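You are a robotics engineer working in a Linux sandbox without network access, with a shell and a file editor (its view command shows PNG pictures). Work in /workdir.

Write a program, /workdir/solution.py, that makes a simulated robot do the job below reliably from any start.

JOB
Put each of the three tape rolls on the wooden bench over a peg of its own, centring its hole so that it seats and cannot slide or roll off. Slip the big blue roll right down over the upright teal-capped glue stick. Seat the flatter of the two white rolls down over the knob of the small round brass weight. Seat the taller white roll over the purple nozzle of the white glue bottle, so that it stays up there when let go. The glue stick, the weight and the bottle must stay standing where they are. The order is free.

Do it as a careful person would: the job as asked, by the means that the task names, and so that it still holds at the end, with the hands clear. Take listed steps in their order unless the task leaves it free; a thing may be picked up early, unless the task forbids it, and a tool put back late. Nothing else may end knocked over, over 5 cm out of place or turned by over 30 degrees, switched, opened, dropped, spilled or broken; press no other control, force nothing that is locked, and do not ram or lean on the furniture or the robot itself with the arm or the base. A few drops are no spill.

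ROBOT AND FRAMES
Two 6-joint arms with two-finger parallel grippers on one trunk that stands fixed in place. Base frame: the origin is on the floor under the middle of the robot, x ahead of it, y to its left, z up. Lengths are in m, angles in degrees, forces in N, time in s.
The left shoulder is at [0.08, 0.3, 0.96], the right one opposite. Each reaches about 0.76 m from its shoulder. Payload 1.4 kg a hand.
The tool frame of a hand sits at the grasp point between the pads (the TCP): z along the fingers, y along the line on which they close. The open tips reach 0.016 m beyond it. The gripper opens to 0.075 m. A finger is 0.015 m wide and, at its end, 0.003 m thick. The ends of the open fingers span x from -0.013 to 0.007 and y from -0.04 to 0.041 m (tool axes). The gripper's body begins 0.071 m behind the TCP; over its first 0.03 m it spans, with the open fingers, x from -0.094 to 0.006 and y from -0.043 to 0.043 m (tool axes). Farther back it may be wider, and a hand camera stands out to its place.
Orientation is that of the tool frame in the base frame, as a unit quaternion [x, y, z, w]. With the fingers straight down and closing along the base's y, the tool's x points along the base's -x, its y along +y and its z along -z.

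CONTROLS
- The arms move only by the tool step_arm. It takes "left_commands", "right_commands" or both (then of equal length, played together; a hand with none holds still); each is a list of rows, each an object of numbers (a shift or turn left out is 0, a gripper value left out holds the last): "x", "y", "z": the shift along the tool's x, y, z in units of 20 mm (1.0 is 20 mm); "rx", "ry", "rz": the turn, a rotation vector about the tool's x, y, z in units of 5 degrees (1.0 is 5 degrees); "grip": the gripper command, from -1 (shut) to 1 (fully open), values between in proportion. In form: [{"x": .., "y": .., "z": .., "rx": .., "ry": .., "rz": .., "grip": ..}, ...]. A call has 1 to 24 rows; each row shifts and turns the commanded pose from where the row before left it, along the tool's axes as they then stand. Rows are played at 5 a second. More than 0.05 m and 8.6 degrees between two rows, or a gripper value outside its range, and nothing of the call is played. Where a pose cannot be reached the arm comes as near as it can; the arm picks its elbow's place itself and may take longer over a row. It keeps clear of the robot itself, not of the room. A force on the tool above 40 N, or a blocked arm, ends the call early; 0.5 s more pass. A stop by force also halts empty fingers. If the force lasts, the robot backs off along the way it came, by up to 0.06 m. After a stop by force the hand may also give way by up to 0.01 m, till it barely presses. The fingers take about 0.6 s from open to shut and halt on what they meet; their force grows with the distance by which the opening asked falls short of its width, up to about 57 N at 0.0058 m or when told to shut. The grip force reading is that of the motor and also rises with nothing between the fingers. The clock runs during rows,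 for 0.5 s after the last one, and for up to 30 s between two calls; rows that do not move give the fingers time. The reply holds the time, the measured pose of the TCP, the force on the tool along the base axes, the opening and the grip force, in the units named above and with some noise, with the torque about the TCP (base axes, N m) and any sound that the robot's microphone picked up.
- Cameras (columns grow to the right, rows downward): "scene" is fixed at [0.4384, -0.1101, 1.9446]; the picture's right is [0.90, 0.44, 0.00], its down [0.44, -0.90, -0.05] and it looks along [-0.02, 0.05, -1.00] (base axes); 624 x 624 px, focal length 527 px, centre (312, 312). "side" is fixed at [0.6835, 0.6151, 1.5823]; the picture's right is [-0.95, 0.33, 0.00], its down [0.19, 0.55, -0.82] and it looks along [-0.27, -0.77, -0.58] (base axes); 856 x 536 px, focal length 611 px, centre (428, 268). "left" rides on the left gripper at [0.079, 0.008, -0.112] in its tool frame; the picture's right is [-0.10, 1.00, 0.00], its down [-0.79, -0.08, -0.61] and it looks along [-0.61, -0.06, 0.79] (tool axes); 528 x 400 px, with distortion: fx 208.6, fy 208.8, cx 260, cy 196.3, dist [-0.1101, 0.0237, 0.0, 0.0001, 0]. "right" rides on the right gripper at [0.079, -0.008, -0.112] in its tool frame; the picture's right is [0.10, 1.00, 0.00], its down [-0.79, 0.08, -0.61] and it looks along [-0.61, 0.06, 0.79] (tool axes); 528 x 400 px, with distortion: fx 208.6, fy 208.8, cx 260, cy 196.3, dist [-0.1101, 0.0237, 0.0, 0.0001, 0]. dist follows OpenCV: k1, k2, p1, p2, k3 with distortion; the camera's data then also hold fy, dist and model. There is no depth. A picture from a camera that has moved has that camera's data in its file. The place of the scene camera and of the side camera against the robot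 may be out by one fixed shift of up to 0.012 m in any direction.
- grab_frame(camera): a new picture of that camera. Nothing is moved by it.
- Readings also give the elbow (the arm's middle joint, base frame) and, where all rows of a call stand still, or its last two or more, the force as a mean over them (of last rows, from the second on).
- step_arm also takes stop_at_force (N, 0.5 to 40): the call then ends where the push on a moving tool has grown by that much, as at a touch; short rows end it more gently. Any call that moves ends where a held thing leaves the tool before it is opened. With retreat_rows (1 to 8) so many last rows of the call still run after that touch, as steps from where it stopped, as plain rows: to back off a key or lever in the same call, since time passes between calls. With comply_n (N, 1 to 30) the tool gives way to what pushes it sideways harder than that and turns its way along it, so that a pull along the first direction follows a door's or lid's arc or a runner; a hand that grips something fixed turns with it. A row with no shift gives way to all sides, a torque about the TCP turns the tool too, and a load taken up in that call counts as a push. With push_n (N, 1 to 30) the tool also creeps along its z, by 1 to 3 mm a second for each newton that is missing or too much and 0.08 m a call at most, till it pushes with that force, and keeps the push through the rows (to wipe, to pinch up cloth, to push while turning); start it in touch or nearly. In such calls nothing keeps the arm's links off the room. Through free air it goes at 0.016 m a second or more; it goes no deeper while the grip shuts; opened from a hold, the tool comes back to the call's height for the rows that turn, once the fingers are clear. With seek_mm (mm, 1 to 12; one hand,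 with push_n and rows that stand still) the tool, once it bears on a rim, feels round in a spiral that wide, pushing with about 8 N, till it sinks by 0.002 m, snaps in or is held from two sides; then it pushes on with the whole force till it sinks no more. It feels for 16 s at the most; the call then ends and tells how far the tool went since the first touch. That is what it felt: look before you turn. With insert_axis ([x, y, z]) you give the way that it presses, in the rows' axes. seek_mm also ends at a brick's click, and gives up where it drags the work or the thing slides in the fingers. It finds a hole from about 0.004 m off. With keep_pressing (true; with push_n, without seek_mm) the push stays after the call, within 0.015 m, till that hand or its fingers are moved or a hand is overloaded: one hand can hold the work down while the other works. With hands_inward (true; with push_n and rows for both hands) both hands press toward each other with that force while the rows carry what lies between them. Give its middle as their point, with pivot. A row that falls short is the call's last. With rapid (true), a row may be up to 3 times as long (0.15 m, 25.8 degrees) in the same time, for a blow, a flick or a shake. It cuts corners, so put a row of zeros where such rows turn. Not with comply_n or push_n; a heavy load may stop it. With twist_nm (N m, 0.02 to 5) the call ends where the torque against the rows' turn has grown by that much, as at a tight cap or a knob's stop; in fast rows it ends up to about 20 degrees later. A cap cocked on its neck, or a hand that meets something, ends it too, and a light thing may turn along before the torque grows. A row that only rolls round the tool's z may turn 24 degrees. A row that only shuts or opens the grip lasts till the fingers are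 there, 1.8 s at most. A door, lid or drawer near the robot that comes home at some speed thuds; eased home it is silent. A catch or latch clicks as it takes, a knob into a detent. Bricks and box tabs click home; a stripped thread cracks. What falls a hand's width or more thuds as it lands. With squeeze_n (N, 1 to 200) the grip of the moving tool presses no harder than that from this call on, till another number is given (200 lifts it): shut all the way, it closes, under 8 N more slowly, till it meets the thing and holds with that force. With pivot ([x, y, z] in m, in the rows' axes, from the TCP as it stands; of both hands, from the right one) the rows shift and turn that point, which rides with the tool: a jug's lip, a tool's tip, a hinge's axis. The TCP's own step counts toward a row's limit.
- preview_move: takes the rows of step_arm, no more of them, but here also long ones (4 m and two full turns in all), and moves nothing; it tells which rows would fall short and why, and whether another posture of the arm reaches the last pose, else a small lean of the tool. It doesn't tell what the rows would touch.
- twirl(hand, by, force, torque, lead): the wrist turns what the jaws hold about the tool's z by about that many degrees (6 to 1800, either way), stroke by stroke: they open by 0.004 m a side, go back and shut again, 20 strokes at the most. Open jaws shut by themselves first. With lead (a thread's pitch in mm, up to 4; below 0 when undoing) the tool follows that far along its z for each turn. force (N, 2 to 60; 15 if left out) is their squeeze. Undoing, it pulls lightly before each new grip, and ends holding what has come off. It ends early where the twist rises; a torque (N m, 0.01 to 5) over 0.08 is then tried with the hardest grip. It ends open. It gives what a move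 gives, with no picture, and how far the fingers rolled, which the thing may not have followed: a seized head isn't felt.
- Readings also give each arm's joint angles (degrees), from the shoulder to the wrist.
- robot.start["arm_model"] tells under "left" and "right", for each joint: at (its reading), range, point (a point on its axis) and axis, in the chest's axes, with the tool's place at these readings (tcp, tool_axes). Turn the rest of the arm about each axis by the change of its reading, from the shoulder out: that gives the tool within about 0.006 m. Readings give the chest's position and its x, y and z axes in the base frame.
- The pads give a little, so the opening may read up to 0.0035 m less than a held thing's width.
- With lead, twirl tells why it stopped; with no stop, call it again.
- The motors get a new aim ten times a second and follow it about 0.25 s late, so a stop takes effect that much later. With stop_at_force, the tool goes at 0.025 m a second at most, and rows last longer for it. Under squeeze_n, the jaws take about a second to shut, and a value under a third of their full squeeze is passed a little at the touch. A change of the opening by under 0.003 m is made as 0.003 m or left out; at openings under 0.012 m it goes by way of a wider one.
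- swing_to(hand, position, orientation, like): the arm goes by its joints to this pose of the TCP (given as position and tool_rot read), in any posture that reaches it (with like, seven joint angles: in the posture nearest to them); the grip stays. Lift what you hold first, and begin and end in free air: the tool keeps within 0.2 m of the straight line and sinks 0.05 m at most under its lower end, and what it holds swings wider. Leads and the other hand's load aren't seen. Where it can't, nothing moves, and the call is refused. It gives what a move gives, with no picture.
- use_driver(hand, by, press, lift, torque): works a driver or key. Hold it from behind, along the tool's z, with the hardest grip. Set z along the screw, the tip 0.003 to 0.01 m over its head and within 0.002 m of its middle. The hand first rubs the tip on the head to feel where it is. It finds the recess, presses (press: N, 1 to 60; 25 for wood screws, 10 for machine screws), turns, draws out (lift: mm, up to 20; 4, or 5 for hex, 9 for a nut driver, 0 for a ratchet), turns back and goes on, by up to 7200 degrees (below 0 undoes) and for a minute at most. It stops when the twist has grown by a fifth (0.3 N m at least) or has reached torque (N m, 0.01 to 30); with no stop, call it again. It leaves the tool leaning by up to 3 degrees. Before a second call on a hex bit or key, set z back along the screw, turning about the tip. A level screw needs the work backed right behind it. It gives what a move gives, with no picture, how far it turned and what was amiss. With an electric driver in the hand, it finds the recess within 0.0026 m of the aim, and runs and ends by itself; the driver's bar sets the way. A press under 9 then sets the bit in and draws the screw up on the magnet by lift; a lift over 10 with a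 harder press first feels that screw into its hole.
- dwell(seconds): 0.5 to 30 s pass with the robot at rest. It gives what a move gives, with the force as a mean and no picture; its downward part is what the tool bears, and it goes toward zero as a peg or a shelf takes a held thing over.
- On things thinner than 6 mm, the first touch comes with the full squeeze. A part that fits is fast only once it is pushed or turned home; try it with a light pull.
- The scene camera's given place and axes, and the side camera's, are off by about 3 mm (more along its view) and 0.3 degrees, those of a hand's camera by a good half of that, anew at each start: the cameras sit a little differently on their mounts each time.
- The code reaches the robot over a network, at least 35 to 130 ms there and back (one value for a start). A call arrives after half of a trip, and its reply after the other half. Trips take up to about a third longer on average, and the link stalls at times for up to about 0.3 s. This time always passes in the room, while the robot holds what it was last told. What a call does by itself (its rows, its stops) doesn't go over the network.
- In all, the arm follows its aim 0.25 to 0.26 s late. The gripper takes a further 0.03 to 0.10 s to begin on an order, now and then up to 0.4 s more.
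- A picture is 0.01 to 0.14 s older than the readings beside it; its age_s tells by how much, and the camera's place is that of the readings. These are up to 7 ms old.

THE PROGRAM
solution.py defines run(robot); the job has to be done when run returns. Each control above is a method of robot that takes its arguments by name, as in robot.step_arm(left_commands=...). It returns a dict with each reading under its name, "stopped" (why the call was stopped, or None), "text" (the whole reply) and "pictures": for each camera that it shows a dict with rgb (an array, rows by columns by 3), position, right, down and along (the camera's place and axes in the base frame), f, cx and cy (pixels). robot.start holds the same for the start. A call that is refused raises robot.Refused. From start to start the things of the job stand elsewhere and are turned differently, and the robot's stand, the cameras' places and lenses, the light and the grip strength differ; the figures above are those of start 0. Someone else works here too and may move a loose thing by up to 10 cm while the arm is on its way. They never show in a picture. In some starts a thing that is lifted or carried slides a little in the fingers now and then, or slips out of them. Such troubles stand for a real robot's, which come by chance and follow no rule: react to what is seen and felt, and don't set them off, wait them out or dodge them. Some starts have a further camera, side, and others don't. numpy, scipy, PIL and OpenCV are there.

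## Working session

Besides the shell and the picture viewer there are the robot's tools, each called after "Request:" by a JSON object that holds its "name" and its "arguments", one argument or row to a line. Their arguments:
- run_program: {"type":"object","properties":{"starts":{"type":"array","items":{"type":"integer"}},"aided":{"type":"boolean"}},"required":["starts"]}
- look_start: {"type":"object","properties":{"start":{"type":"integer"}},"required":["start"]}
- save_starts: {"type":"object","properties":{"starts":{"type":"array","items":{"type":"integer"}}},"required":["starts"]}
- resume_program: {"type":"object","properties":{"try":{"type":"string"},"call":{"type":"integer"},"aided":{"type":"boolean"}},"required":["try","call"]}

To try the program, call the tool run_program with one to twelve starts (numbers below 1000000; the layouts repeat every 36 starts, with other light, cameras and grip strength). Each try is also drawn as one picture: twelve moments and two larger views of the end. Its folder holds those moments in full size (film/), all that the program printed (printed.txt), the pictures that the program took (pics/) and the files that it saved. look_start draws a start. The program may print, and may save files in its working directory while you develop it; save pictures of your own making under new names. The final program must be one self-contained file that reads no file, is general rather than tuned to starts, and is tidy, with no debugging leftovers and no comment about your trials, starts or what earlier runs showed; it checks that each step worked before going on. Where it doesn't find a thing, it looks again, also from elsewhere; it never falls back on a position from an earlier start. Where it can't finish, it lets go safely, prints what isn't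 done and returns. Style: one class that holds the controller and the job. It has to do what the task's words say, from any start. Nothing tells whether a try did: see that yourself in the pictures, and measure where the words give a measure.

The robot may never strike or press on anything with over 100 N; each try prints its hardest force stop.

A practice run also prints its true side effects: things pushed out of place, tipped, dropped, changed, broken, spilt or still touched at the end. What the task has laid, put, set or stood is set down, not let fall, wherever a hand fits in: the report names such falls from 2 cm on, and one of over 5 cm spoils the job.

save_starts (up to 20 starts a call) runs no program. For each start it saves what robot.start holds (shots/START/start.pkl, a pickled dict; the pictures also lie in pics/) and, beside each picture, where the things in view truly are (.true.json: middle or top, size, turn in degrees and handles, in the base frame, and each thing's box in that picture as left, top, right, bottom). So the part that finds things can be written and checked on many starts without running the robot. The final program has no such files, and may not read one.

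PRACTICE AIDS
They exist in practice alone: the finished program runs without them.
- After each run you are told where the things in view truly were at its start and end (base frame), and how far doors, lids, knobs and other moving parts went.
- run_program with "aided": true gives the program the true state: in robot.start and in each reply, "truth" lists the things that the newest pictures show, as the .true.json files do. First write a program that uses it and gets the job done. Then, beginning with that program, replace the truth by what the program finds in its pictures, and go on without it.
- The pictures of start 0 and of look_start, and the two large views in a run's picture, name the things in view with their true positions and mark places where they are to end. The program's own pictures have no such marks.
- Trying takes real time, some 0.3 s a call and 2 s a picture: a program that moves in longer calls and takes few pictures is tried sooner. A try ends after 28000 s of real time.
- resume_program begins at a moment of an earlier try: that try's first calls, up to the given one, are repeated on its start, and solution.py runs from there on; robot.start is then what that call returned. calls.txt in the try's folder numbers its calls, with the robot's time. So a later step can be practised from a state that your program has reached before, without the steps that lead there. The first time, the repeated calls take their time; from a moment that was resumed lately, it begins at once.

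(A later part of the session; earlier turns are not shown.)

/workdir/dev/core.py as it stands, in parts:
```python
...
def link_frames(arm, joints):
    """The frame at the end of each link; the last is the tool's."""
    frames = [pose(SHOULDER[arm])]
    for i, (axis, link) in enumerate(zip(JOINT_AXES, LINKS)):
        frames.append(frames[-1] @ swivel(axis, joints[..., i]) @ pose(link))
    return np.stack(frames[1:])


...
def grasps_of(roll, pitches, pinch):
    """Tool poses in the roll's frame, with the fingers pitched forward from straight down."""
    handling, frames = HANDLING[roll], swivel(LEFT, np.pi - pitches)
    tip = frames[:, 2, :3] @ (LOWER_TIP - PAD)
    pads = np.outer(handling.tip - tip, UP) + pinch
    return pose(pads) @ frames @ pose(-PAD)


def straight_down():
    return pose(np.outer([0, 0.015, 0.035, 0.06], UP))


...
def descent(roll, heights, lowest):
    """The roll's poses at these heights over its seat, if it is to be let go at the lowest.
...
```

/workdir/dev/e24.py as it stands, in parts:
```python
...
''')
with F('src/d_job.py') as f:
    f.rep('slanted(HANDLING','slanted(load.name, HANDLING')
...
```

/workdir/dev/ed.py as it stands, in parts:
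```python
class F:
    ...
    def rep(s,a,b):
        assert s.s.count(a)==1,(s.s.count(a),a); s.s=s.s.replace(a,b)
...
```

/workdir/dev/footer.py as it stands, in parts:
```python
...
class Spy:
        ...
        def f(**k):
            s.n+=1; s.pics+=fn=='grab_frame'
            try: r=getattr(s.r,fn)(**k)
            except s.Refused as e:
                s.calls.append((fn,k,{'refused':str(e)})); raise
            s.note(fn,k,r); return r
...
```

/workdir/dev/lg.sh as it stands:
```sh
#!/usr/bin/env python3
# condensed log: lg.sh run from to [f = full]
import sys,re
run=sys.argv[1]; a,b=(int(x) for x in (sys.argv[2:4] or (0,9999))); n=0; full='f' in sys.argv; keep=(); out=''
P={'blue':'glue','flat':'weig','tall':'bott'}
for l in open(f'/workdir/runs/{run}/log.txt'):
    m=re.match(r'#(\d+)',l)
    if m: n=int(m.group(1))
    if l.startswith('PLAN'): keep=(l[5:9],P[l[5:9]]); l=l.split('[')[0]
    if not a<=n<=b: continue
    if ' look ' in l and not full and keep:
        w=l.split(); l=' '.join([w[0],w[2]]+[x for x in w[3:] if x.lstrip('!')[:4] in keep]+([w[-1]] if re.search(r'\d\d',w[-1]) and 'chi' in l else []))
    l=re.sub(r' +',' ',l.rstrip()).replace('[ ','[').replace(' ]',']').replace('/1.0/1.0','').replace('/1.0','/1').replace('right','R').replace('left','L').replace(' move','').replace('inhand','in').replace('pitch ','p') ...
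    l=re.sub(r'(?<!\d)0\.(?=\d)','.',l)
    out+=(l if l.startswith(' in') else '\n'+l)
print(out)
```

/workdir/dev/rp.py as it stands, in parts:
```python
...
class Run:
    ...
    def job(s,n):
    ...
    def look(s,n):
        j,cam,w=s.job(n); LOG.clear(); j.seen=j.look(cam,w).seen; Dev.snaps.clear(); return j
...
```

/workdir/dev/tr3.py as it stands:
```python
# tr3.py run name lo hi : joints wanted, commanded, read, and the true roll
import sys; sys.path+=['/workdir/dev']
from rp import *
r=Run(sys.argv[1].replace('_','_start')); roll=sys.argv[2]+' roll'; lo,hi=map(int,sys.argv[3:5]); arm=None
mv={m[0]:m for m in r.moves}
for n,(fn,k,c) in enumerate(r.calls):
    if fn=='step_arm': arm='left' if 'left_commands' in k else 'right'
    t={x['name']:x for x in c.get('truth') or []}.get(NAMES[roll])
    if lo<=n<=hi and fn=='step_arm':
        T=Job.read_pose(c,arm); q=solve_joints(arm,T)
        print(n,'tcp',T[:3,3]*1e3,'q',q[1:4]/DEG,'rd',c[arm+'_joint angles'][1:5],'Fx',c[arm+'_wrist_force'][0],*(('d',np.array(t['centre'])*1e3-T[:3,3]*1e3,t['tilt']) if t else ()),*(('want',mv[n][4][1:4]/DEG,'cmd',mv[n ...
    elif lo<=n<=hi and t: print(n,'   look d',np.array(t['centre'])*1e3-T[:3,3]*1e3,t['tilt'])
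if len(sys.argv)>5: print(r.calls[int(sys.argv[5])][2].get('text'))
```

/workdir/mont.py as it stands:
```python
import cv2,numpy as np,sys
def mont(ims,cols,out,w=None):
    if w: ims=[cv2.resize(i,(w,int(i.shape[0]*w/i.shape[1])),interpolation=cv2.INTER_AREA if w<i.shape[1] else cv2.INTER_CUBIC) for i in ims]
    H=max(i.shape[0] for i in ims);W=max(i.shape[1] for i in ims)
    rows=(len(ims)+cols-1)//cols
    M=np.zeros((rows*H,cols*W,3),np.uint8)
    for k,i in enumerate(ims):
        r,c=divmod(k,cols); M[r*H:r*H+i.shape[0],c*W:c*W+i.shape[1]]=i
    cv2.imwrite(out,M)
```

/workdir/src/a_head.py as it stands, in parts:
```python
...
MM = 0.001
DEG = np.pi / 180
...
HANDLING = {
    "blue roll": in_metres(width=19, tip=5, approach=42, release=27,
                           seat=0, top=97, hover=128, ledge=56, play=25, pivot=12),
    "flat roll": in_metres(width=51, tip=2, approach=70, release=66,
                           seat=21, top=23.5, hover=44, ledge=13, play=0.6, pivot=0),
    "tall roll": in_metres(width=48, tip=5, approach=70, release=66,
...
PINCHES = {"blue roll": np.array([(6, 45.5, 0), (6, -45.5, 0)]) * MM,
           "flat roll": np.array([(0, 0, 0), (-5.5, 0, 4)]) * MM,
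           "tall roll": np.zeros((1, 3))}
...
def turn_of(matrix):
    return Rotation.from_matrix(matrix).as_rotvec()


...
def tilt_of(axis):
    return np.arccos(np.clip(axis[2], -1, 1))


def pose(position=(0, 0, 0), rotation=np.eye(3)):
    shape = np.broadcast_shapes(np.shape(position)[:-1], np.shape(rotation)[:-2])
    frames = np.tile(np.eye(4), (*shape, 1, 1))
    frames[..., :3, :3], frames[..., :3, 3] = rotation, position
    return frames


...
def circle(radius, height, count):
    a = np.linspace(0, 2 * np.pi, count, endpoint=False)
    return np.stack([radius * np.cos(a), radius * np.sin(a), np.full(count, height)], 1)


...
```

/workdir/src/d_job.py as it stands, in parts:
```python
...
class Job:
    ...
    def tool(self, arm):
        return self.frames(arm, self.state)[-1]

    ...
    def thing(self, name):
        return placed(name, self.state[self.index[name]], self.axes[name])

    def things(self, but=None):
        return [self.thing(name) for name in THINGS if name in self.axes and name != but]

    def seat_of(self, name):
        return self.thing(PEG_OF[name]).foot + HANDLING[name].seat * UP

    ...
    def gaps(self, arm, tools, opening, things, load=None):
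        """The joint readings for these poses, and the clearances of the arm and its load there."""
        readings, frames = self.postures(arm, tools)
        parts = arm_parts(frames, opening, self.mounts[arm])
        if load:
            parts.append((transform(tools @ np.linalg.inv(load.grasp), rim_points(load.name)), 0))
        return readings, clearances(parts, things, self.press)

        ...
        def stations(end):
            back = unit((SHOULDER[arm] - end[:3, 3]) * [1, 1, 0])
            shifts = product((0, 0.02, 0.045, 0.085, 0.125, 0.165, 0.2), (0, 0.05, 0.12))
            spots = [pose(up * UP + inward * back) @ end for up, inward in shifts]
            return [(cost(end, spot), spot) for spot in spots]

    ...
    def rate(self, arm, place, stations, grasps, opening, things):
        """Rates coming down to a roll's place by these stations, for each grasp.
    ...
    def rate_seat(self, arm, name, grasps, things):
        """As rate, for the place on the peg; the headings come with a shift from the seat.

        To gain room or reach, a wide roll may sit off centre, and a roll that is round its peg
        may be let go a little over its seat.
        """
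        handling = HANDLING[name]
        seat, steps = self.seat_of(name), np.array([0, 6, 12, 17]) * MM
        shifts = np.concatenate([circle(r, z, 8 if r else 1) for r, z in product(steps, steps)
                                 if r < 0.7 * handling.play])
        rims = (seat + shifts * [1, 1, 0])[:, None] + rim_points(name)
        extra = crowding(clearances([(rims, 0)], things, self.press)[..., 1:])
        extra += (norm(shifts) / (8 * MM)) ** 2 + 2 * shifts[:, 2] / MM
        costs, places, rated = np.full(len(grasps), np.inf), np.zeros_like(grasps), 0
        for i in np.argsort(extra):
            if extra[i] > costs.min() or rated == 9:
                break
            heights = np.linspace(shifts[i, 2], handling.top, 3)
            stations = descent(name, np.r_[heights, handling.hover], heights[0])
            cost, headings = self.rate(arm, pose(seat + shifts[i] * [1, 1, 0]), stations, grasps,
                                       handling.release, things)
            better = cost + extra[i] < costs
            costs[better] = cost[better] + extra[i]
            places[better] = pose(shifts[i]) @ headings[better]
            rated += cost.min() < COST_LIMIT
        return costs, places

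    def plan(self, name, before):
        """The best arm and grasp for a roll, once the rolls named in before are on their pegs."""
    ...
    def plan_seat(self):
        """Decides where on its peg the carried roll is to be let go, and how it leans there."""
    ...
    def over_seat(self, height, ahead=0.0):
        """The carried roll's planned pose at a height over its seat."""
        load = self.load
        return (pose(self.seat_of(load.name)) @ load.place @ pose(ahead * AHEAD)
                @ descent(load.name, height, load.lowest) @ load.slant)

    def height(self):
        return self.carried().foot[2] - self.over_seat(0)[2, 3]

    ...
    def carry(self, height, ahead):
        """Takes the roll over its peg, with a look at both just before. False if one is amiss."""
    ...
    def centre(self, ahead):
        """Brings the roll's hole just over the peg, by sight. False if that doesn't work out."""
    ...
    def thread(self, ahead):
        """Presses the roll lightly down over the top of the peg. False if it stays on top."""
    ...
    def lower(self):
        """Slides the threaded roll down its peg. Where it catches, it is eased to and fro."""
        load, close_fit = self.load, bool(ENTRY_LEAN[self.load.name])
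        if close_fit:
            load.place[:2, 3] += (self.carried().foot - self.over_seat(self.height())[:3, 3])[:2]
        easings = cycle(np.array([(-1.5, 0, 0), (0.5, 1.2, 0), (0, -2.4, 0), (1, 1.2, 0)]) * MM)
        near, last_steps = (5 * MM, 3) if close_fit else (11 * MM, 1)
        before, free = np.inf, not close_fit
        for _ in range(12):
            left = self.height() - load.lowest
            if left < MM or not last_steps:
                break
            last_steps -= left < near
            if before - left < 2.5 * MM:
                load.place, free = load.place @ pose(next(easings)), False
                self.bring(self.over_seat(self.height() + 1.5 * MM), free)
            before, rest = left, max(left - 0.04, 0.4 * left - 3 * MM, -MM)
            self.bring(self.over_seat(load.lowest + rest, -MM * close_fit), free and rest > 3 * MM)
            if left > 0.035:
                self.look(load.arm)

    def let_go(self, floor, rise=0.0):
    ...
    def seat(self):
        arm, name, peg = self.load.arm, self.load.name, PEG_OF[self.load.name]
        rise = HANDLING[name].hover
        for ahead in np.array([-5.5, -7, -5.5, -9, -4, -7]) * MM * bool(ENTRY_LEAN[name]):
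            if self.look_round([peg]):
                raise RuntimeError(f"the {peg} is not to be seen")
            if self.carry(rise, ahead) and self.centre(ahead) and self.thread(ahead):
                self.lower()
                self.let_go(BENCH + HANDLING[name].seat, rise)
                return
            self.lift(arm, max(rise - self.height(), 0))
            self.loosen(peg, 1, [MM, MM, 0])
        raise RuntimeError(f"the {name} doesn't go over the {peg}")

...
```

View /workdir/v/a.png

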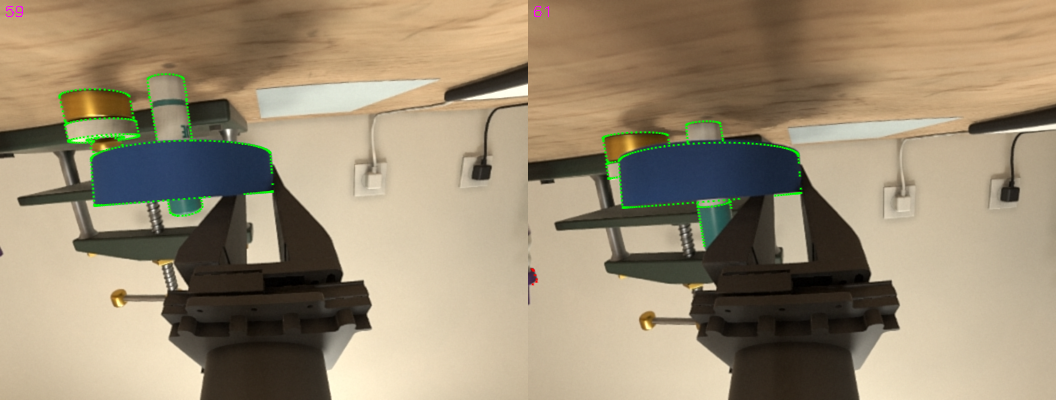

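```bash
cd /workdir && cat > /tmp/a.py <<'E'
import sys; sys.path+=['/workdir/dev']
from rp import *
for d in sorted(glob.glob('/workdir/runs/02[345]*')):
    r=Run(os.path.basename(d)); out={}
    for n in sorted(r.snaps):
        if r.snaps[n][2]['load']:
            j=r.job(n)[0]; arm=j.load.arm; R=link_frames(arm,j.hands[arm].joints)[-1]; T=j.tool(arm)
            out[arm]=(turn_of(R[:3,:3].T@T[:3,:3])/DEG).round(1).tolist(),(j.state[j.index[arm,'base']]*1e3).round().tolist()
    print(os.path.basename(d),int(d.split('start')[1])%36,'L',out.get('left'),'R',out.get('right'))
E
python3 /tmp/a.py
```

```text
023_start224 8 L ([0.9, -3.4, -6.1], [-15.0, 6.0, 1.0]) R ([-1.1, -0.6, -0.6], [5.0, 1.0, 1.0])
023_start260 8 L ([1.1, -3.5, -6.2], [-8.0, 1.0, -1.0]) R ([-0.8, -0.7, -0.5], [10.0, -4.0, 1.0])
023_start296 8 L ([1.0, -3.7, -6.1], [-15.0, 2.0, -1.0]) R ([-1.0, -0.8, -0.7], [1.0, -4.0, 2.0])
023_start332 8 L ([1.1, -3.7, -6.1], [-14.0, 3.0, 0.0]) R ([-0.9, -0.9, -0.8], [2.0, -0.0, 2.0])
023_start368 8 L ([1.0, -3.4, -6.1], [-8.0, -2.0, 1.0]) R ([-0.6, -0.6, -0.9], [12.0, -5.0, 1.0])
023_start404 8 L ([1.2, -3.5, -6.2], [-9.0, 3.0, 1.0]) R ([-0.7, -0.8, -0.6], [5.0, -2.0, 1.0])
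023_start440 8 L ([1.0, -3.7, -6.1], [-8.0, 1.0, 0.0]) R ([-0.6, -0.6, -0.7], [8.0, -1.0, 1.0])
023_start476 8 L ([0.7, -3.6, -6.2], [-14.0, 3.0, 2.0]) R ([-0.9, -0.6, -0.9], [8.0, -0.0, 0.0])
024_start224 8 L ([0.9, -3.4, -6.0], [-16.0, 4.0, -0.0]) R ([-1.0, -0.6, -0.7], [2.0, -0.0, 2.0])
024_start368 8 L ([1.0, -3.4, -6.2], [-11.0, -0.0, 1.0]) R ([-0.8, -0.8, -0.9], [7.0, -6.0, 1.0])
024_start440 8 L ([0.9, -3.6, -6.2], [-8.0, -0.0, 0.0]) R ([-0.8, -0.7, -0.7], [9.0, -5.0, 1.0])
024_start476 8 L ([0.8, -3.6, -6.3], [-12.0, 4.0, 1.0]) R ([-1.0, -0.8, -0.8], [7.0, -0.0, 1.0])
024_start512 8 L ([0.8, -3.4, -6.3], [-9.0, 3.0, 1.0]) R ([-1.0, -0.8, -0.8], [9.0, -0.0, 1.0])
024_start548 8 L ([1.3, -3.6, -5.8], [-14.0, 3.0, 1.0]) R ([-0.7, -0.8, -0.7], [-4.0, -2.0, 2.0])
024_start75 3 L None R ([1.4, 0.9, -2.4], [4.0, 1.0, 0.0])
024_start76 4 L ([-2.0, 0.4, -1.4], [2.0, 1.0, -1.0]) R ([-1.9, 2.5, -0.1], [12.0, 1.0, -4.0])
024_start77 5 L ([-1.5, 3.8, 7.1], [8.0, -8.0, -2.0]) R ([1.8, 1.2, -2.4], [1.0, 4.0, -1.0])
024_start78 6 L None R ([0.7, -4.1, -0.9], [-8.0, -1.0, 2.0])
024_start79 7 L ([1.0, -1.2, -2.6], [-7.0, 2.0, -1.0]) R ([0.3, 0.5, 0.1], [1.0, 1.0, -1.0])
024_start81 9 L ([-1.7, 3.8, 0.9], [15.0, -4.0, -3.0]) R ([0.2, -0.6, 0.2], [-1.0, 3.0, 1.0])
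025_start224 8 L ([1.4, -3.4, -6.0], [-20.0, 7.0, 0.0]) R ([-1.0, -0.6, -0.8], [-5.0, 1.0, 2.0])
025_start368 8 L ([1.3, -3.4, -6.1], [-12.0, -3.0, 1.0]) R ([-0.8, -0.8, -0.8], [2.0, -6.0, 1.0])
025_start476 8 L ([0.9, -3.5, -6.2], [-12.0, 2.0, 1.0]) R ([-1.0, -0.6, -0.8], [6.0, -3.0, 1.0])
025_start548 8 L ([1.6, -3.5, -5.7], [-14.0, 4.0, 1.0]) R ([-0.7, -0.8, -0.8], [1.0, -2.0, 2.0])
025_start584 8 L ([1.3, -3.4, -6.1], [-19.0, 10.0, 1.0]) R ([-0.8, -0.4, -0.4], [-3.0, 3.0, 2.0])
025_start620 8 L ([1.1, -3.6, -6.3], [-17.0, -1.0, -1.0]) R ([-1.3, -0.7, -0.9], [4.0, -7.0, 1.0])
025_start656 8 L ([1.1, -3.4, -6.3], [-17.0, -1.0, 1.0]) R ([-1.0, -0.7, -0.9], [2.0, -4.0, 1.0])
025_start692 8 L ([1.1, -3.4, -6.1], [-16.0, 6.0, 3.0]) R ([-1.0, -0.8, -0.5], [3.0, 0.0, 1.0])
025_start75 3 L None R ([1.4, 1.0, -2.4], [6.0, 1.0, 2.0])
025_start82 10 L ([1.6, -5.2, 1.0], [-18.0, -5.0, -1.0]) R ([0.0, 2.7, -0.2], [10.0, -5.0, -0.0])
025_start83 11 L ([-0.4, 3.7, 1.2], [10.0, 2.0, -2.0]) R ([-0.4, -0.0, -2.0], [-7.0, -0.0, 1.0])
025_start84 12 L ([-0.6, 0.5, 0.5], [-6.0, 2.0, -2.0]) R ([-1.0, 2.4, -1.0], [6.0, 4.0, -3.0])
```

```bash
cd /workdir && cat dev/t13.py; ls shots | tr '\n' ' '; grep -h "PLAN flat" runs/02[345]_start{224,368,476,548,584,620,656,692}/log.txt 2>/dev/null | cut -c1-70; python3 dev/lg.sh 025_start224 24 95 | cut -c1-150; python3 dev/tr3.py 025_224 flat 62 92 | grep -v look | cut -c1-200
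```

```text
import sys,pickle,json,time; sys.path+=['.']
from solution import *
class R: Refused=KeyError
for s in (map(int,sys.argv[1:]) if sys.argv[1:] else range(36)):
    r=R(); r.start=pickle.load(open(f'shots/{s}/start.pkl','rb'))
    t={x['name']:np.array(x['centre']) for x in json.load(open(f'shots/{s}/pics/000_scene.true.json'))['things']}
    j=Job(r)
    for n in THINGS: j.relocate(placed(n,[*t[NAMES[n]][:2],BENCH]),[.001]*3)
    j.press=pose(np.r_[t['light pad'][:2]+[.21,-.6],BENCH])
    todo=list(PEG_OF); o=[]; t0=time.time()
    while todo:
        p=j.choose(todo)
        if p is None: o.append('NONE '+str([(n,j.plan(n,()).cost) for n in todo])); break
        todo.remove(p.name); n=p.name; hd=np.arctan2(-p.hold[0,1],p.hold[1,1])
        j.load=Record(arm=p.arm,name=n,grasp=swivel(UP,-hd)@p.hold); foot=j.thing(n).foot; del j.axes[n]
        def mg(T,op):
            q,g=j.gaps(p.arm,T,op,j.things()); g[3:5,0]=1
            if n!='blue roll': g[3:5,2+[x.name for x in j.things()].index(PEG_OF[n])]+=.02
            return '%.0f'%(g.min()*1e3),q
        g1,_=mg(pose(foot)@p.hold,HANDLING[n].approach)
        try: j.plan_seat(); seat=pose(-j.thing(PEG_OF[n]).foot)@j.over_seat(j.load.lowest)
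        except RuntimeError as e: o.append(str(e)); break
        T=pose(j.thing(PEG_OF[n]).foot)@seat@j.load.grasp; g2,q=mg(T,HANDLING[n].release)
        o.append('%s %s c%.0f p%.0f l%.0f o%.0f e%.0f g%s/%s d%.0f'%(n[0],p.arm[0].upper(),p.cost,np.arccos(-p.hold[2,2])/DEG,tilt_of(seat[:3,2])/DEG,norm(seat[:2,3])*1e3,q[2]/DEG,g1,g2,j.load.lowest*1e3))
        j.relocate(placed(n,j.thing(PEG_OF[n]).foot+seat[:3,3]),[.001]*3); j.load=None
    print(s,' | '.join(o).replace(' l0','').replace(' o0','').replace(' d0',''),'%.0fs'%(time.time()-t0),flush=True)
0 1 10 11 12 13 14 15 16 17 18 19 2 20 21 22 23 24 25 26 27 28 29 3 30 31 32 33 34 35 36 37 38 39 4 5 6 7 8 9 PLAN flat roll right cost 82.6 pitch 64 heading 23 48.6s [('blue', '[1
PLAN flat roll right cost 76.6 pitch 65 heading 23 76.0s [('blue', '[1
PLAN flat roll right cost 77.1 pitch 65 heading 23 62.9s [('blue', '[1
PLAN flat roll right cost 83.9 pitch 64 heading 22 44.9s [('blue', '[ 
PLAN flat roll right cost 83.8 pitch 64 heading 11 27.3s [('blue', '[ 
PLAN flat roll right cost 85.8 pitch 62 heading 1 13.3s [('blue', '[ 9
PLAN flat roll right cost 79.6 pitch 65 heading 22 71.0s [('blue', '[ 
PLAN flat roll right cost 80.2 pitch 65 heading 22 67.4s [('blue', '[ 
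PLAN flat roll right cost 85.9 pitch 64 heading 22 45.0s [('blue', '[8
PLAN flat roll right cost 82.8 pitch 65 heading 22 83.1s [('blue', '[8
PLAN flat roll right cost 162.4 pitch 66 heading 22 74.4s [('blue', '[
PLAN flat roll right cost 76.5 pitch 65 heading 22 59.2s [('blue', '[ 
PLAN flat roll right cost 76.7 pitch 65 heading 22 62.5s [('blue', '[ 
PLAN flat roll right cost 151.3 pitch 66 heading 22 80.6s [('blue', '[
PLAN flat roll right cost 79.5 pitch 65 heading 22 48.6s [('blue', '[ 
PLAN flat roll right cost 87.1 pitch 65 heading 22 54.5s [('blue', '[4
PLAN flat roll right cost 79.0 pitch 65 heading 23 48.6s [('blue', '[5

#24 R 14 [132.4 3.2 39.2] off [-.8 -.2 1.7]
#25 R weig:.95/.9/1 flat:.73/.0/.9 in [11. 0. 20.8] p65.2 s-.0 t8.4 rel [-68.6 -27.7 77.9] err [2.5 3.3 -.3] [2.9 3.3 -0.]
#26 R 8 [68.4 -1.2 -12.9] off [-.4 -.4 4.2]
#27 R weig:.98/.9/1 flat:.84/.0/.9 in [11. 0. 20.8] p65.2 s-.0 t8.6 rel [-4.7 -2.1 68.9] err [2.9 3.8 -1.2] [2.4 3.2 -0.]
#28 R 3 [.2 .1 -10.8] off [.9 1.3 -2.7]
#29 R 2 [-.9 -.8 -3.5] off [.2 1.3 -.4]
#30 R 1 [-.3 -1.2 .3] off [-.5 .9 -2.1]
#31 R weig:.82 flat:.84/.0/.9 in [11. 0. 20.8] p65.2 s-.0 t6.3 rel [-6.3 -2.6 48.7] err [2. 3.3 -.4] [2.8 3.2 0.]
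#32 R 1 [1.1 -0. 2.7] off [-0. -.4 -4.6]
#33 R 1 [0. .4 4.5] off [.3 -1. -4.]
#34 R 1 [-.3 1. 3.9] off [.8 -.4 1.5]
#35 R weig:.79 flat:.81/.0/.9 in [11. 0. 20.8] p65.2 s-.0 t7.0 rel [-4.5 -1.7 53.5] err [2.8 3.2 -.6] [2.9 3.2 0.]
#36 R 8 [6.3 -.2 -14.8] off [.6 .1 7.2]
#37 R 3 [0. 0. 19.5] off [-.4 .3 -2.6]
#38 scene weig:.74/1/.3 0,21,0,0,0
#39 R weig:.79 flat:.73/.0/1 1,9,85,1,26 in [11. 0. 20.8] p65.2 s-.0 t7.6 rel [1.1 .5 62.9] err [.7 7.6 -.2] [1.4 7.4 .1]
#40 R 3 [-8.4 -.1 1.8] off [0. .5 -1.6]
#41 R weig:.79 flat:.85/.0/.9 0,2,0,31,1 in [11. 0. 20.8] p65.2 s-.0 t8.5 rel [-6.3 -2.8 63.3] err [.3 7.3 -.8] [1.5 7.4 0.]
#42 R 3 [.4 -0. -11.1] off [-0. -.2 9.6]
#43 R 2 [-.1 1.2 -9.8] off [.1 -1.1 3.7]
#44 R 1 [-.1 1.4 -3.7] off [-.9 .4 -3.]
#45 R 1 [.9 -.1 2.9] off [1.2 .7 .6]
#46 R weig:.98/.9/1 flat:.85/.0/1 in [11. 0. 20.8] p65.2 s-.0 t6.7 rel [-6.4 .4 52.3] err [.4 7.5 .2] [1.4 7.3 0.]
#47 R 2 [-1.3 -2.9 -.7] off [.4 .2 -.7]
#48 R weig:.80 flat:.81/.0/1 in [11. 0. 20.8] p65.2 s-.0 t6.7 rel [-6.4 -2.6 50.7] err [.5 6.4 -.4] [1.6 7.2 0.]
#49 R 8 [8.5 -.2 -12.1] off [1. -.7 10.8]
#50 R 2 [0. 0. 15.8] off [.7 -0. -1.1]
#51 scene !weig:.52/1/.3 0,77,1,0,29,1
#52 sweig:.89/1/.4
#53 R weig:.75 flat:.85/.0/1 in [11. 0. 20.8] p65.2 s-.0 t7.1 rel [2.8 .1 64.3] err [.8 3.1 -.8] [.7 3.3 .1]
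#54 R 3 [-8.5 .9 .3] off [-.9 -1.5 2.5]
#55 R weig:.79 flat:.81/.0/1 in [11. 0. 20.8] p65.2 s-.0 t8.5 rel [-5.5 -3.9 67.6] err [.5 3.2 -.5] [.8 3.4 .1]
#56 R 4 [1.6 1.3 -9.5] off [-.7 -.5 -.1]
#57 R 1 [.6 .2 -6.] off [-.1 -1.9 1.2]
#58 R 1 [.1 1.7 -1.3] off [-.8 1.1 .5]
#59 R 1 [.8 -1.1 -.5] off [.2 -1.3 -3.3]
#60 R 1 [-.2 1.2 3.3] off [.4 -1. -.3]
#61 R weig:.82 flat:.80/.0/1 in [11. 0. 20.8] p65.2 s-.0 t6.7 rel [-4.4 -3.2 51.5] err [.9 2.8 -.6] [.9 3.3 .1]
#62 R 1 [-.2 1.2 .1] off [.9 .1 2.]
#63 R weig:.81 flat:.77/.0/.9 in [11. 0. 20.8] p65.2 s-.0 t6.9 rel [-4.1 -2.5 53.] err [1.2 3.5 -1.1] [1. 3.3 .1]
#64 R 8 [6.3 .6 -14.3] off [-.5 -1.3 1.4]
#65 R 1 [-.9 0. -2.5] off [.7 .8 6.8]
#66 R 9 [-1.9 -.9 1.] off [-.2 -.6 2.6]
#67 R 4 [-.3 .4 -10.3] off [1.1 .5 7.6]
#68 R 4 [-.2 .6 1.2] off [.3 -1.7 2.5]
#69 R 3 [-.9 1.6 -11.] off [.3 .5 7.7]
#70 R 4 [.1 -2.9 1.1] off [-.2 -1.3 1.6]
#71 R 4 [-.3 1.2 -10.3] off [1.5 .4 7.3]
#72 R 3 [-.1 .8 1.3] off [.1 -1.6 -.2]
#73 R 4 [-.5 1.6 -8.5] off [3. -.8 6.9]
#74 R 6 [-4. .8 1.4] off [.9 -.9 2.3]
#75 R 3 [-1.4 .9 -10.7] off [2.2 -0. 7.2]
#76 R 3 [-1.3 1.3 1.3] off [.5 .6 1.]
#77 R 4 [-1. -.6 -9.5] off [2.8 -.5 7.2]
#78 R 5 [-2.4 -1.9 1.3] off [.2 -1. 7.7]
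#79 R 3 [-.8 1. -16.3] off [2.5 -1. 6.3]
#80 R 4 [-1. 2.2 1.3] off [-.4 .8 .4]
#81 R 5 [-.1 -.8 -8.4] off [2.1 -.9 7.5]
#82 R 7 [-3.1 .9 1.3] off [1. .4 4.1]
#83 R 3 [-1.5 -.5 -12.6] off [1.9 -1. 6.5]
#84 R 4 [-.9 2.2 1.3] off [-.1 .2 5.]
#85 R 5 [-.3 -.2 -13.1] off [1.5 -.1 1.2]
#86 R 2 [-1.3 .2 -1.8] off [1.8 .7 4.6]
#87 grip R {'grip': .7600000000000002} .0656
#88 R 8 [0. 0. 60.] off [.2 -0. 6.4]
#89 R flat:.80/.7/.7 weig:.80/1/.3
STEP park
#91 R 30 [-460. -288.3 75.7] off [.5 .6 2.]
#92 scene flat:.85/1/.9 !weig:.53/.7/.3
STEP park
STEP park
PLAN blue roll L cost 63.5 p53 heading 5 5.9s
STEP pick
#93 grip L {'grip': .1200000000000001} .0422
#95 L 24 [414.2 8.4 -115.3] off [.4 1.8 -1.1]
62 tcp [729.5 -18.  950.1] q [65.3 25.5 17.5] rd [65.1, 0.0, 39.6, 3.5] Fx 11.2 d [ 10.5   3.  -10.1] 7 want [65.1 26.1 17.3] cmd [64.7 26.1 16.9]
64 tcp [734.7 -16.5 937.2] q [73.1 10.6 27.3] rd [72.9, 0.0, 24.8, 13.3] Fx 2.7 d [ 10.3   4.5 -11.2] 4 want [72.2 13.1 25.2] cmd [71.7 13.3 24.8]
65 tcp [734.2 -15.8 941.5] q [73.2  9.4 28.3] rd [73.2, 0.0, 23.2, 14.5] Fx -7.3 d [ 10.8   3.8 -10.5] 4 want [72.8 11.6 27. ] cmd [72.3 11.8 26.6]
66 tcp [733.2 -17.9 945.2] q [68.4 19.6 21.2] rd [68.2, 0.0, 33.9, 7.2] Fx 3.3 d [ 10.8   3.9 -10.2] 6 want [68.5 19.9 20.9] cmd [68.  20.2 20.4]
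67 tcp [733.4 -16.8 942.5] q [70.1 16.1 23.9] rd [70.2, 0.0, 29.8, 10.1] Fx 9.6 d [ 11.6   2.8 -11.5] 5 want [70.9 15.3 24.9] cmd [70.4 15.7 24.4]
68 tcp [734.1 -17.6 946.3] q [68.8 18.7 21.6] rd [68.7, 0.0, 32.6, 7.7] Fx -6.4 d [ 10.9   3.6 -10.3] 6 want [68.6 19.7 20.9] cmd [68.1 19.9 20.5]
69 tcp [732.7 -15.9 943. ] q [70.4 15.2 24.8] rd [70.4, 0.0, 29.1, 10.9] Fx 3.4 d [ 11.3   1.9 -11. ] 4 want [70.8 15.8 24.3] cmd [70.3 16.  23.9]
70 tcp [734.4 -19.7 945.8] q [68.3 19.9 20.8] rd [68.2, 0.0, 33.8, 6.9] Fx -9.0 d [10.6  3.7 -9.8] 6 want [68.5 19.8 20.8] cmd [68.  20.  20.3]
71 tcp [734.8 -17.8 942.8] q [70.4 15.6 23.8] rd [70.3, 0.0, 29.7, 9.8] Fx 10.3 d [ 11.2   2.8 -10.8] 5 want [70.6 16.2 24. ] cmd [70.1 16.4 23.6]
72 tcp [735.2 -18.5 943.9] q [69.  18.9 21.1] rd [69.1, 0.0, 32.5, 7.5] Fx 9.4 d [ 10.8   4.5 -10.9] 6 want [69.2 18.5 21.4] cmd [68.7 18.8 21. ]
73 tcp [737.  -16.8 942.3] q [71.5 13.9 24. ] rd [71.5, 0.0, 27.8, 10.2] Fx -7.0 d [ 11.    3.8 -10.3] 5 want [71.4 14.5 24.8] cmd [71.  14.7 24.4]
74 tcp [734.4 -18.1 946. ] q [68.5 19.6 20.8] rd [68.5, 0.0, 33.3, 7.0] Fx -1.6 d [ 10.6   4.1 -10. ] 6 want [68.3 20.3 20.6] cmd [67.8 20.6 20.1]
75 tcp [734.7 -17.  942.5] q [70.2 16.2 23.2] rd [70.3, 0.0, 29.9, 9.5] Fx 5.2 d [ 11.3   4.  -10.5] 5 want [70.4 16.5 24. ] cmd [69.9 16.8 23.5]
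76 tcp [733.4 -15.5 944.9] q [68.4 20.  20.3] rd [68.6, 0.0, 33.5, 6.8] Fx -2.7 d [ 10.6   4.5 -10.9] 6 want [68.6 19.7 20.8] cmd [68.1 20.  20.4]
77 tcp [735.4 -15.9 942.6] q [71.1 14.5 24.1] rd [71.1, 0.0, 28.2, 10.4] Fx 10.2 d [ 10.6   4.9 -10.6] 5 want [70.7 15.9 24.2] cmd [70.2 16.1 23.8]
78 tcp [734.7 -19.3 951.7] q [68.1 19.2 21.2] rd [68.1, 0.0, 33.0, 7.5] Fx 4.7 d [ 11.3   3.3 -10.7] 6 want [68.6 19.7 20.8] cmd [68.1 19.9 20.4]
79 tcp [736.2 -18.7 941.7] q [71.3 14.1 24.6] rd [71.4, 0.0, 27.5, 11.1] Fx -5.7 d [10.8  3.7 -9.7] 4 want [70.7 16.  24.2] cmd [70.2 16.2 23.7]
80 tcp [733.9 -16.4 943.4] q [69.1 18.7 21.4] rd [69.0, 0.0, 32.6, 7.6] Fx 0.7 d [ 11.1   3.4 -10.4] 5 want [69.4 18.2 21.7] cmd [68.9 18.5 21.2]
81 tcp [736.2 -17.3 942.6] q [71.9 12.6 25.4] rd [71.9, 0.0, 26.3, 11.7] Fx 8.7 d [ 10.8   5.3 -10.6] 4 want [71.9 13.4 25.7] cmd [71.4 13.7 25.2]
82 tcp [733.9 -16.8 948. ] q [68.3 19.6 20.8] rd [68.3, 0.0, 33.4, 7.0] Fx 4.8 d [ 11.1   3.8 -10. ] 5 want [68.3 20.3 20.5] cmd [67.8 20.6 20.1]
83 tcp [734.7 -18.  941.9] q [70.4 15.8 23.8] rd [70.3, 0.0, 29.8, 9.8] Fx 2.7 d [ 10.3   5.  -10.9] 4 want [70.3 16.7 23.9] cmd [69.9 16.9 23.4]
84 tcp [733.  -16.2 948.2] q [68.  20.3 20.4] rd [68.0, 0.0, 33.9, 6.8] Fx -8.5 d [ 11.    4.2 -10.2] 5 want [68.7 19.5 21. ] cmd [68.2 19.8 20.5]
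85 tcp [734.  -16.1 936.3] q [71.  15.5 23.9] rd [71.0, 0.0, 29.2, 10.1] Fx 13.4 d [ 11.    4.1 -11.3] 3 want [71.  15.3 24.7] cmd [70.5 15.6 24.2]
86 tcp [734.  -15.2 939.1] q [72.1 12.4 26.1] rd [72.0, 0.0, 26.4, 12.3] Fx -5.4 d [ 11.    3.2 -11.1] 3 want [71.8 13.6 26. ] cmd [71.3 13.8 25.6]
87 tcp [733.5 -15.8 937.3] q [71.9 13.  25.9] rd [72.0, 0.0, 26.7, 12.2] Fx -1.7 d [ 12.5   3.8 -30.3] 0
88 tcp [ 734.   -15.6 1003.8] q [62.9 23.  16.7] rd [62.9, 0.0, 36.6, 3.0] Fx 8.1 d [ 12.    3.6 -96.8] 0 want [63.1 23.4 16.5] cmd [62.6 23.7 16.1]
90 tcp [ 308.2 -279.8 1074.9] q [-23.   90.8  78. ] rd [-22.9, 0.0, 104.5, 64.3] Fx -0.4 d [ 437.8  267.8 -167.9] 0
91 tcp [ 271.1 -303.4 1079.7] q [-26.1  89.5  86.7] rd [-26.1, 0.0, 103.3, 72.9] Fx -0.3 d [ 474.9  291.4 -172.7] 0 want [-25.5  89.4  87.2] cmd [-25.8  89.9  86.6]
```

```bash
cd /workdir && cat > /tmp/a.py <<'E'
import sys; sys.path+=['/workdir/dev']
from rp import *
for run in ('025_start584','025_start368','025_start548'):
    r=Run(run); j=r.look(8); name='flat roll'; arm='right'; things=j.things(but=name); roll=j.thing(name)
    print(run, j.thing('weight').foot*1e3, j.state[j.index[arm,'base']]*1e3)
    P=np.arange(58,72)*DEG
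    for pinch in PINCHES[name]:
        g=grasps_of(name,P,pinch)
        print(' pick',j.rate(arm,pose(roll.foot),straight_down(),g,.07,things)[0].round())
        c,pl=j.rate_seat(arm,name,g,things); print(' seat',c.round(), pl[:,2,3]*1e3)
E
OMP_NUM_THREADS=1 python3 /tmp/a.py
```

```text
025_start584 [749.1 -11.4 880. ] [-2.8  0.6 -0.3]
 pick [7. 7. 7. 7. 7. 7. 7. 7. 7. 7. 7. 7. 7. 7.]
 seat [  inf   inf   inf   inf   inf   inf   inf   inf   inf  463.  600.  740.  881. 1021.] [ 0.  0.  0.  0.  0.  0.  0.  0.  0. 17. 17. 17. 17. 17.]
 pick [3. 3. 3. 3. 3. 3. 3. 3. 3. 3. 3. 3. 3. 3.]
 seat [ inf  inf  inf  inf  inf  inf  inf  inf 135. 276. 418. 560. 701. 842.] [ 0.  0.  0.  0.  0.  0.  0.  0. 17. 17. 17. 17. 17. 17.]
025_start368 [750.9 -15.3 879.9] [ 1.5 -4.  -1. ]
 pick [7. 7. 7. 7. 7. 7. 7. 7. 7. 7. 7. 7. 7. 7.]
 seat [  inf   inf   inf   inf   inf   inf   inf   inf   inf  494.  634.  775.  916. 1057.] [ 0.  0.  0.  0.  0.  0.  0.  0.  0. 17. 17. 17. 17. 17.]
 pick [3. 3. 3. 3. 3. 3. 3. 3. 3. 3. 3. 3. 3. 3.]
 seat [ inf  inf  inf  inf  inf  inf  inf  64. 168. 310. 453. 595. 736. 877.] [ 0.  0.  0.  0.  0.  0.  0. 17. 17. 17. 17. 17. 17. 17.]
025_start548 [747.2 -15.  880. ] [-1.6 -1.2  0.1]
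 pick [7. 7. 7. 7. 7. 7. 7. 7. 7. 7. 7. 7. 7. 7.]
 seat [  inf   inf   inf   inf   inf   inf   inf   inf  345.  484.  625.  767.  908. 1049.] [ 0.  0.  0.  0.  0.  0.  0.  0. 17. 17. 17. 17. 17. 17.]
 pick [3. 3. 3. 3. 3. 3. 3. 3. 3. 3. 3. 3. 3. 3.]
 seat [ inf  inf  inf  inf  inf  inf  inf  61. 159. 302. 445. 587. 729. 870.] [ 0.  0.  0.  0.  0.  0.  0. 17. 17. 17. 17. 17. 17. 17.]
```

```bash
cd /workdir && export OMP_NUM_THREADS=1 && (python3 dev/t13.py 8 2 24 3 0 > /tmp/t13_old.txt &) ; sleep 2; cat > /tmp/e.py <<'E'
import sys; sys.path.append('/workdir/dev')
from ed import *
with F('src/d_job.py') as f:
    f.rep('''            if left > 0.035:
                self.look(load.arm)
''','''        return self.height() < HANDLING[load.name].top - 2 * MM
''')
    f.rep('''            if left < MM or not last_steps:''','''            if left < MM + load.lowest / 4 or not last_steps:''')
    f.rep('''        """Slides the threaded roll down its peg. Where it catches, it is eased to and fro."""''',
          '''        """Slides the roll down its peg, easing it where it catches. False if it comes off."""''')
    f.rep('''            if self.carry(rise, ahead) and self.centre(ahead) and self.thread(ahead):
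                self.lower()
''','''            if (self.carry(rise, ahead) and self.centre(ahead) and self.thread(ahead)
                    and self.lower()):
''')
    f.rep('''        seat, steps = self.seat_of(name), np.array([0, 6, 12, 17]) * MM
        shifts = np.concatenate([circle(r, z, 8 if r else 1) for r, z in product(steps, steps)
                                 if r < 0.7 * handling.play])
''','''        seat, steps = self.seat_of(name), np.array([0, 6, 12, 17, 20, 25, 30]) * MM
        shifts = np.concatenate([circle(r, z, 8 if r else 1) for r, z in product(steps, steps)
                                 if r < 0.7 * handling.play and z < handling.top - 3 * MM])
''')
    f.rep('''            stations = descent(name, np.r_[heights, handling.hover], heights[0])
''','''            stations = descent(name, np.r_[heights, handling.hover, heights[0]], heights[0])
            stations[-1, 0, 3] += handling.play / 5  # some reach has to be left to spare
''')
E
python3 /tmp/e.py && python3 build.py && python3 dev/t13.py 8 2 24 3 0; cat /tmp/t13_old.txt
```

```text
8 f R c69 p64 l4 e19 g34/4 d17 | b L c45 p51 l6 o16 e25 g15/4 | t R c8 p78 e43 g23/39 38s
2 b L c12 p51 l3 o6 e104 g16/7 | f R c14 p36 e56 g31/28 | t R c6 p48 e84 g23/39 14s
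24 f L c17 p54 l1 e34 g44/15 | b L c12 p54 l3 o6 e109 g10/7 | t R c6 p51 e52 g27/39 15s
3 f R c18 p51 l1 e47 g27/11 | b R c13 p51 l3 o6 e63 g17/7 | t R c5 p39 e59 g38/39 15s
0 f R c14 p39 e56 g34/28 | b R c13 p51 l3 o6 e60 g19/7 | t R c5 p39 e61 g44/39 13s
8 f R c69 p64 l4 e19 g34/4 d17 | b L c37 p51 l6 o16 e25 g15/4 | t R c8 p75 e36 g28/39 20s
2 b L c11 p51 l3 o6 e102 g16/7 | f R c14 p36 e56 g31/28 | t R c6 p48 e84 g23/39 11s
24 f L c17 p54 l1 e34 g44/15 | b L c11 p51 l3 o6 e106 g16/7 | t R c6 p48 e45 g25/39 14s
3 f R c18 p51 l1 e47 g27/11 | b R c11 p51 l3 o6 e63 g17/7 | t R c5 p39 e59 g38/39 14s
0 f R c14 p39 e56 g34/28 | b R c11 p51 l3 o6 e60 g19/7 | t R c5 p39 e61 g44/39 12s
```

```bash
cd /workdir && cat > /tmp/a.py <<'E'
import sys,time; sys.path+=['/workdir/dev']
from rp import *
for run in sys.argv[1:]:
    r=Run('025_start'+run)
    for name in ('flat roll','blue roll'):
        ns=[n for n in sorted(r.snaps) if r.snaps[n][2]['load'] and r.snaps[n][2]['load'].name==name]
        m=max(n for n in r.snaps if n<ns[0] and r.snaps[n][0]=='scene')
        j=r.look(m); t=time.time(); p=j.plan(name,()); t=time.time()-t
        j=r.look(ns[2]); j.plan_seat(); L=j.load
        q,g=j.gaps(L.arm,j.over_seat(L.lowest)@L.grasp,.027,j.things())
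        print(run,name,'plan',round(p.cost),round(p.pitch/DEG),round(t,1),'| seat lowest',L.lowest,'shift',L.place[:2,3]*1e3,'lean',round(tilt_of(L.slant[:3,2])/DEG),'foot',round(j.over_seat(L.lowest)[2,3]*1e3-880),'e',round(q[2]/DEG,1),'gap',round(g[:,0].min()*1e3,1))
E
export OMP_NUM_THREADS=1; python3 /tmp/a.py 548 368 224 & python3 /tmp/a.py 584 620 656; wait
```

```text
584 flat roll plan 85 66 0.4 | seat lowest 0.017 shift [0. 0.] lean 1 foot 38 e 12.7 gap 1.1
584 blue roll plan 80 54 5.6 | seat lowest 0.006 shift [-12.  12.] lean 9 foot 15 e 25.0 gap 0.2
620 flat roll plan 80 65 0.7 | seat lowest 0.017 shift [0. 0.] lean 0 foot 38 e 14.9 gap 0.2
620 blue roll plan 79 54 7.5 | seat lowest 0.012 shift [-12.  12.] lean 9 foot 21 e 26.7 gap 1.0
656 flat roll plan 84 65 0.7 | seat lowest 0.017 shift [0. 0.] lean 0 foot 38 e 16.8 gap 0.0
656 blue roll plan 79 54 4.6 | seat lowest 0.012 shift [-12.  12.] lean 9 foot 21 e 24.4 gap 0.6
548 flat roll plan 77 65 0.8 | seat lowest 0.017 shift [0. 0.] lean 2 foot 38 e 13.0 gap 1.8
548 blue roll plan 81 54 6.1 | seat lowest 0.017 shift [-12.  12.] lean 9 foot 26 e 28.1 gap 2.3
368 flat roll plan 80 65 0.6 | seat lowest 0.017 shift [0. 0.] lean 0 foot 38 e 13.2 gap 0.6
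368 blue roll plan 80 54 5.7 | seat lowest 0.012 shift [-12.  12.] lean 9 foot 21 e 29.0 gap 3.4
224 flat roll plan 83 65 0.4 | seat lowest 0.017 shift [0. 0.] lean 0 foot 38 e 16.5 gap 0.2
224 blue roll plan 81 54 5.9 | seat lowest 0.017 shift [-12.  12.] lean 9 foot 26 e 28.8 gap 2.5
```

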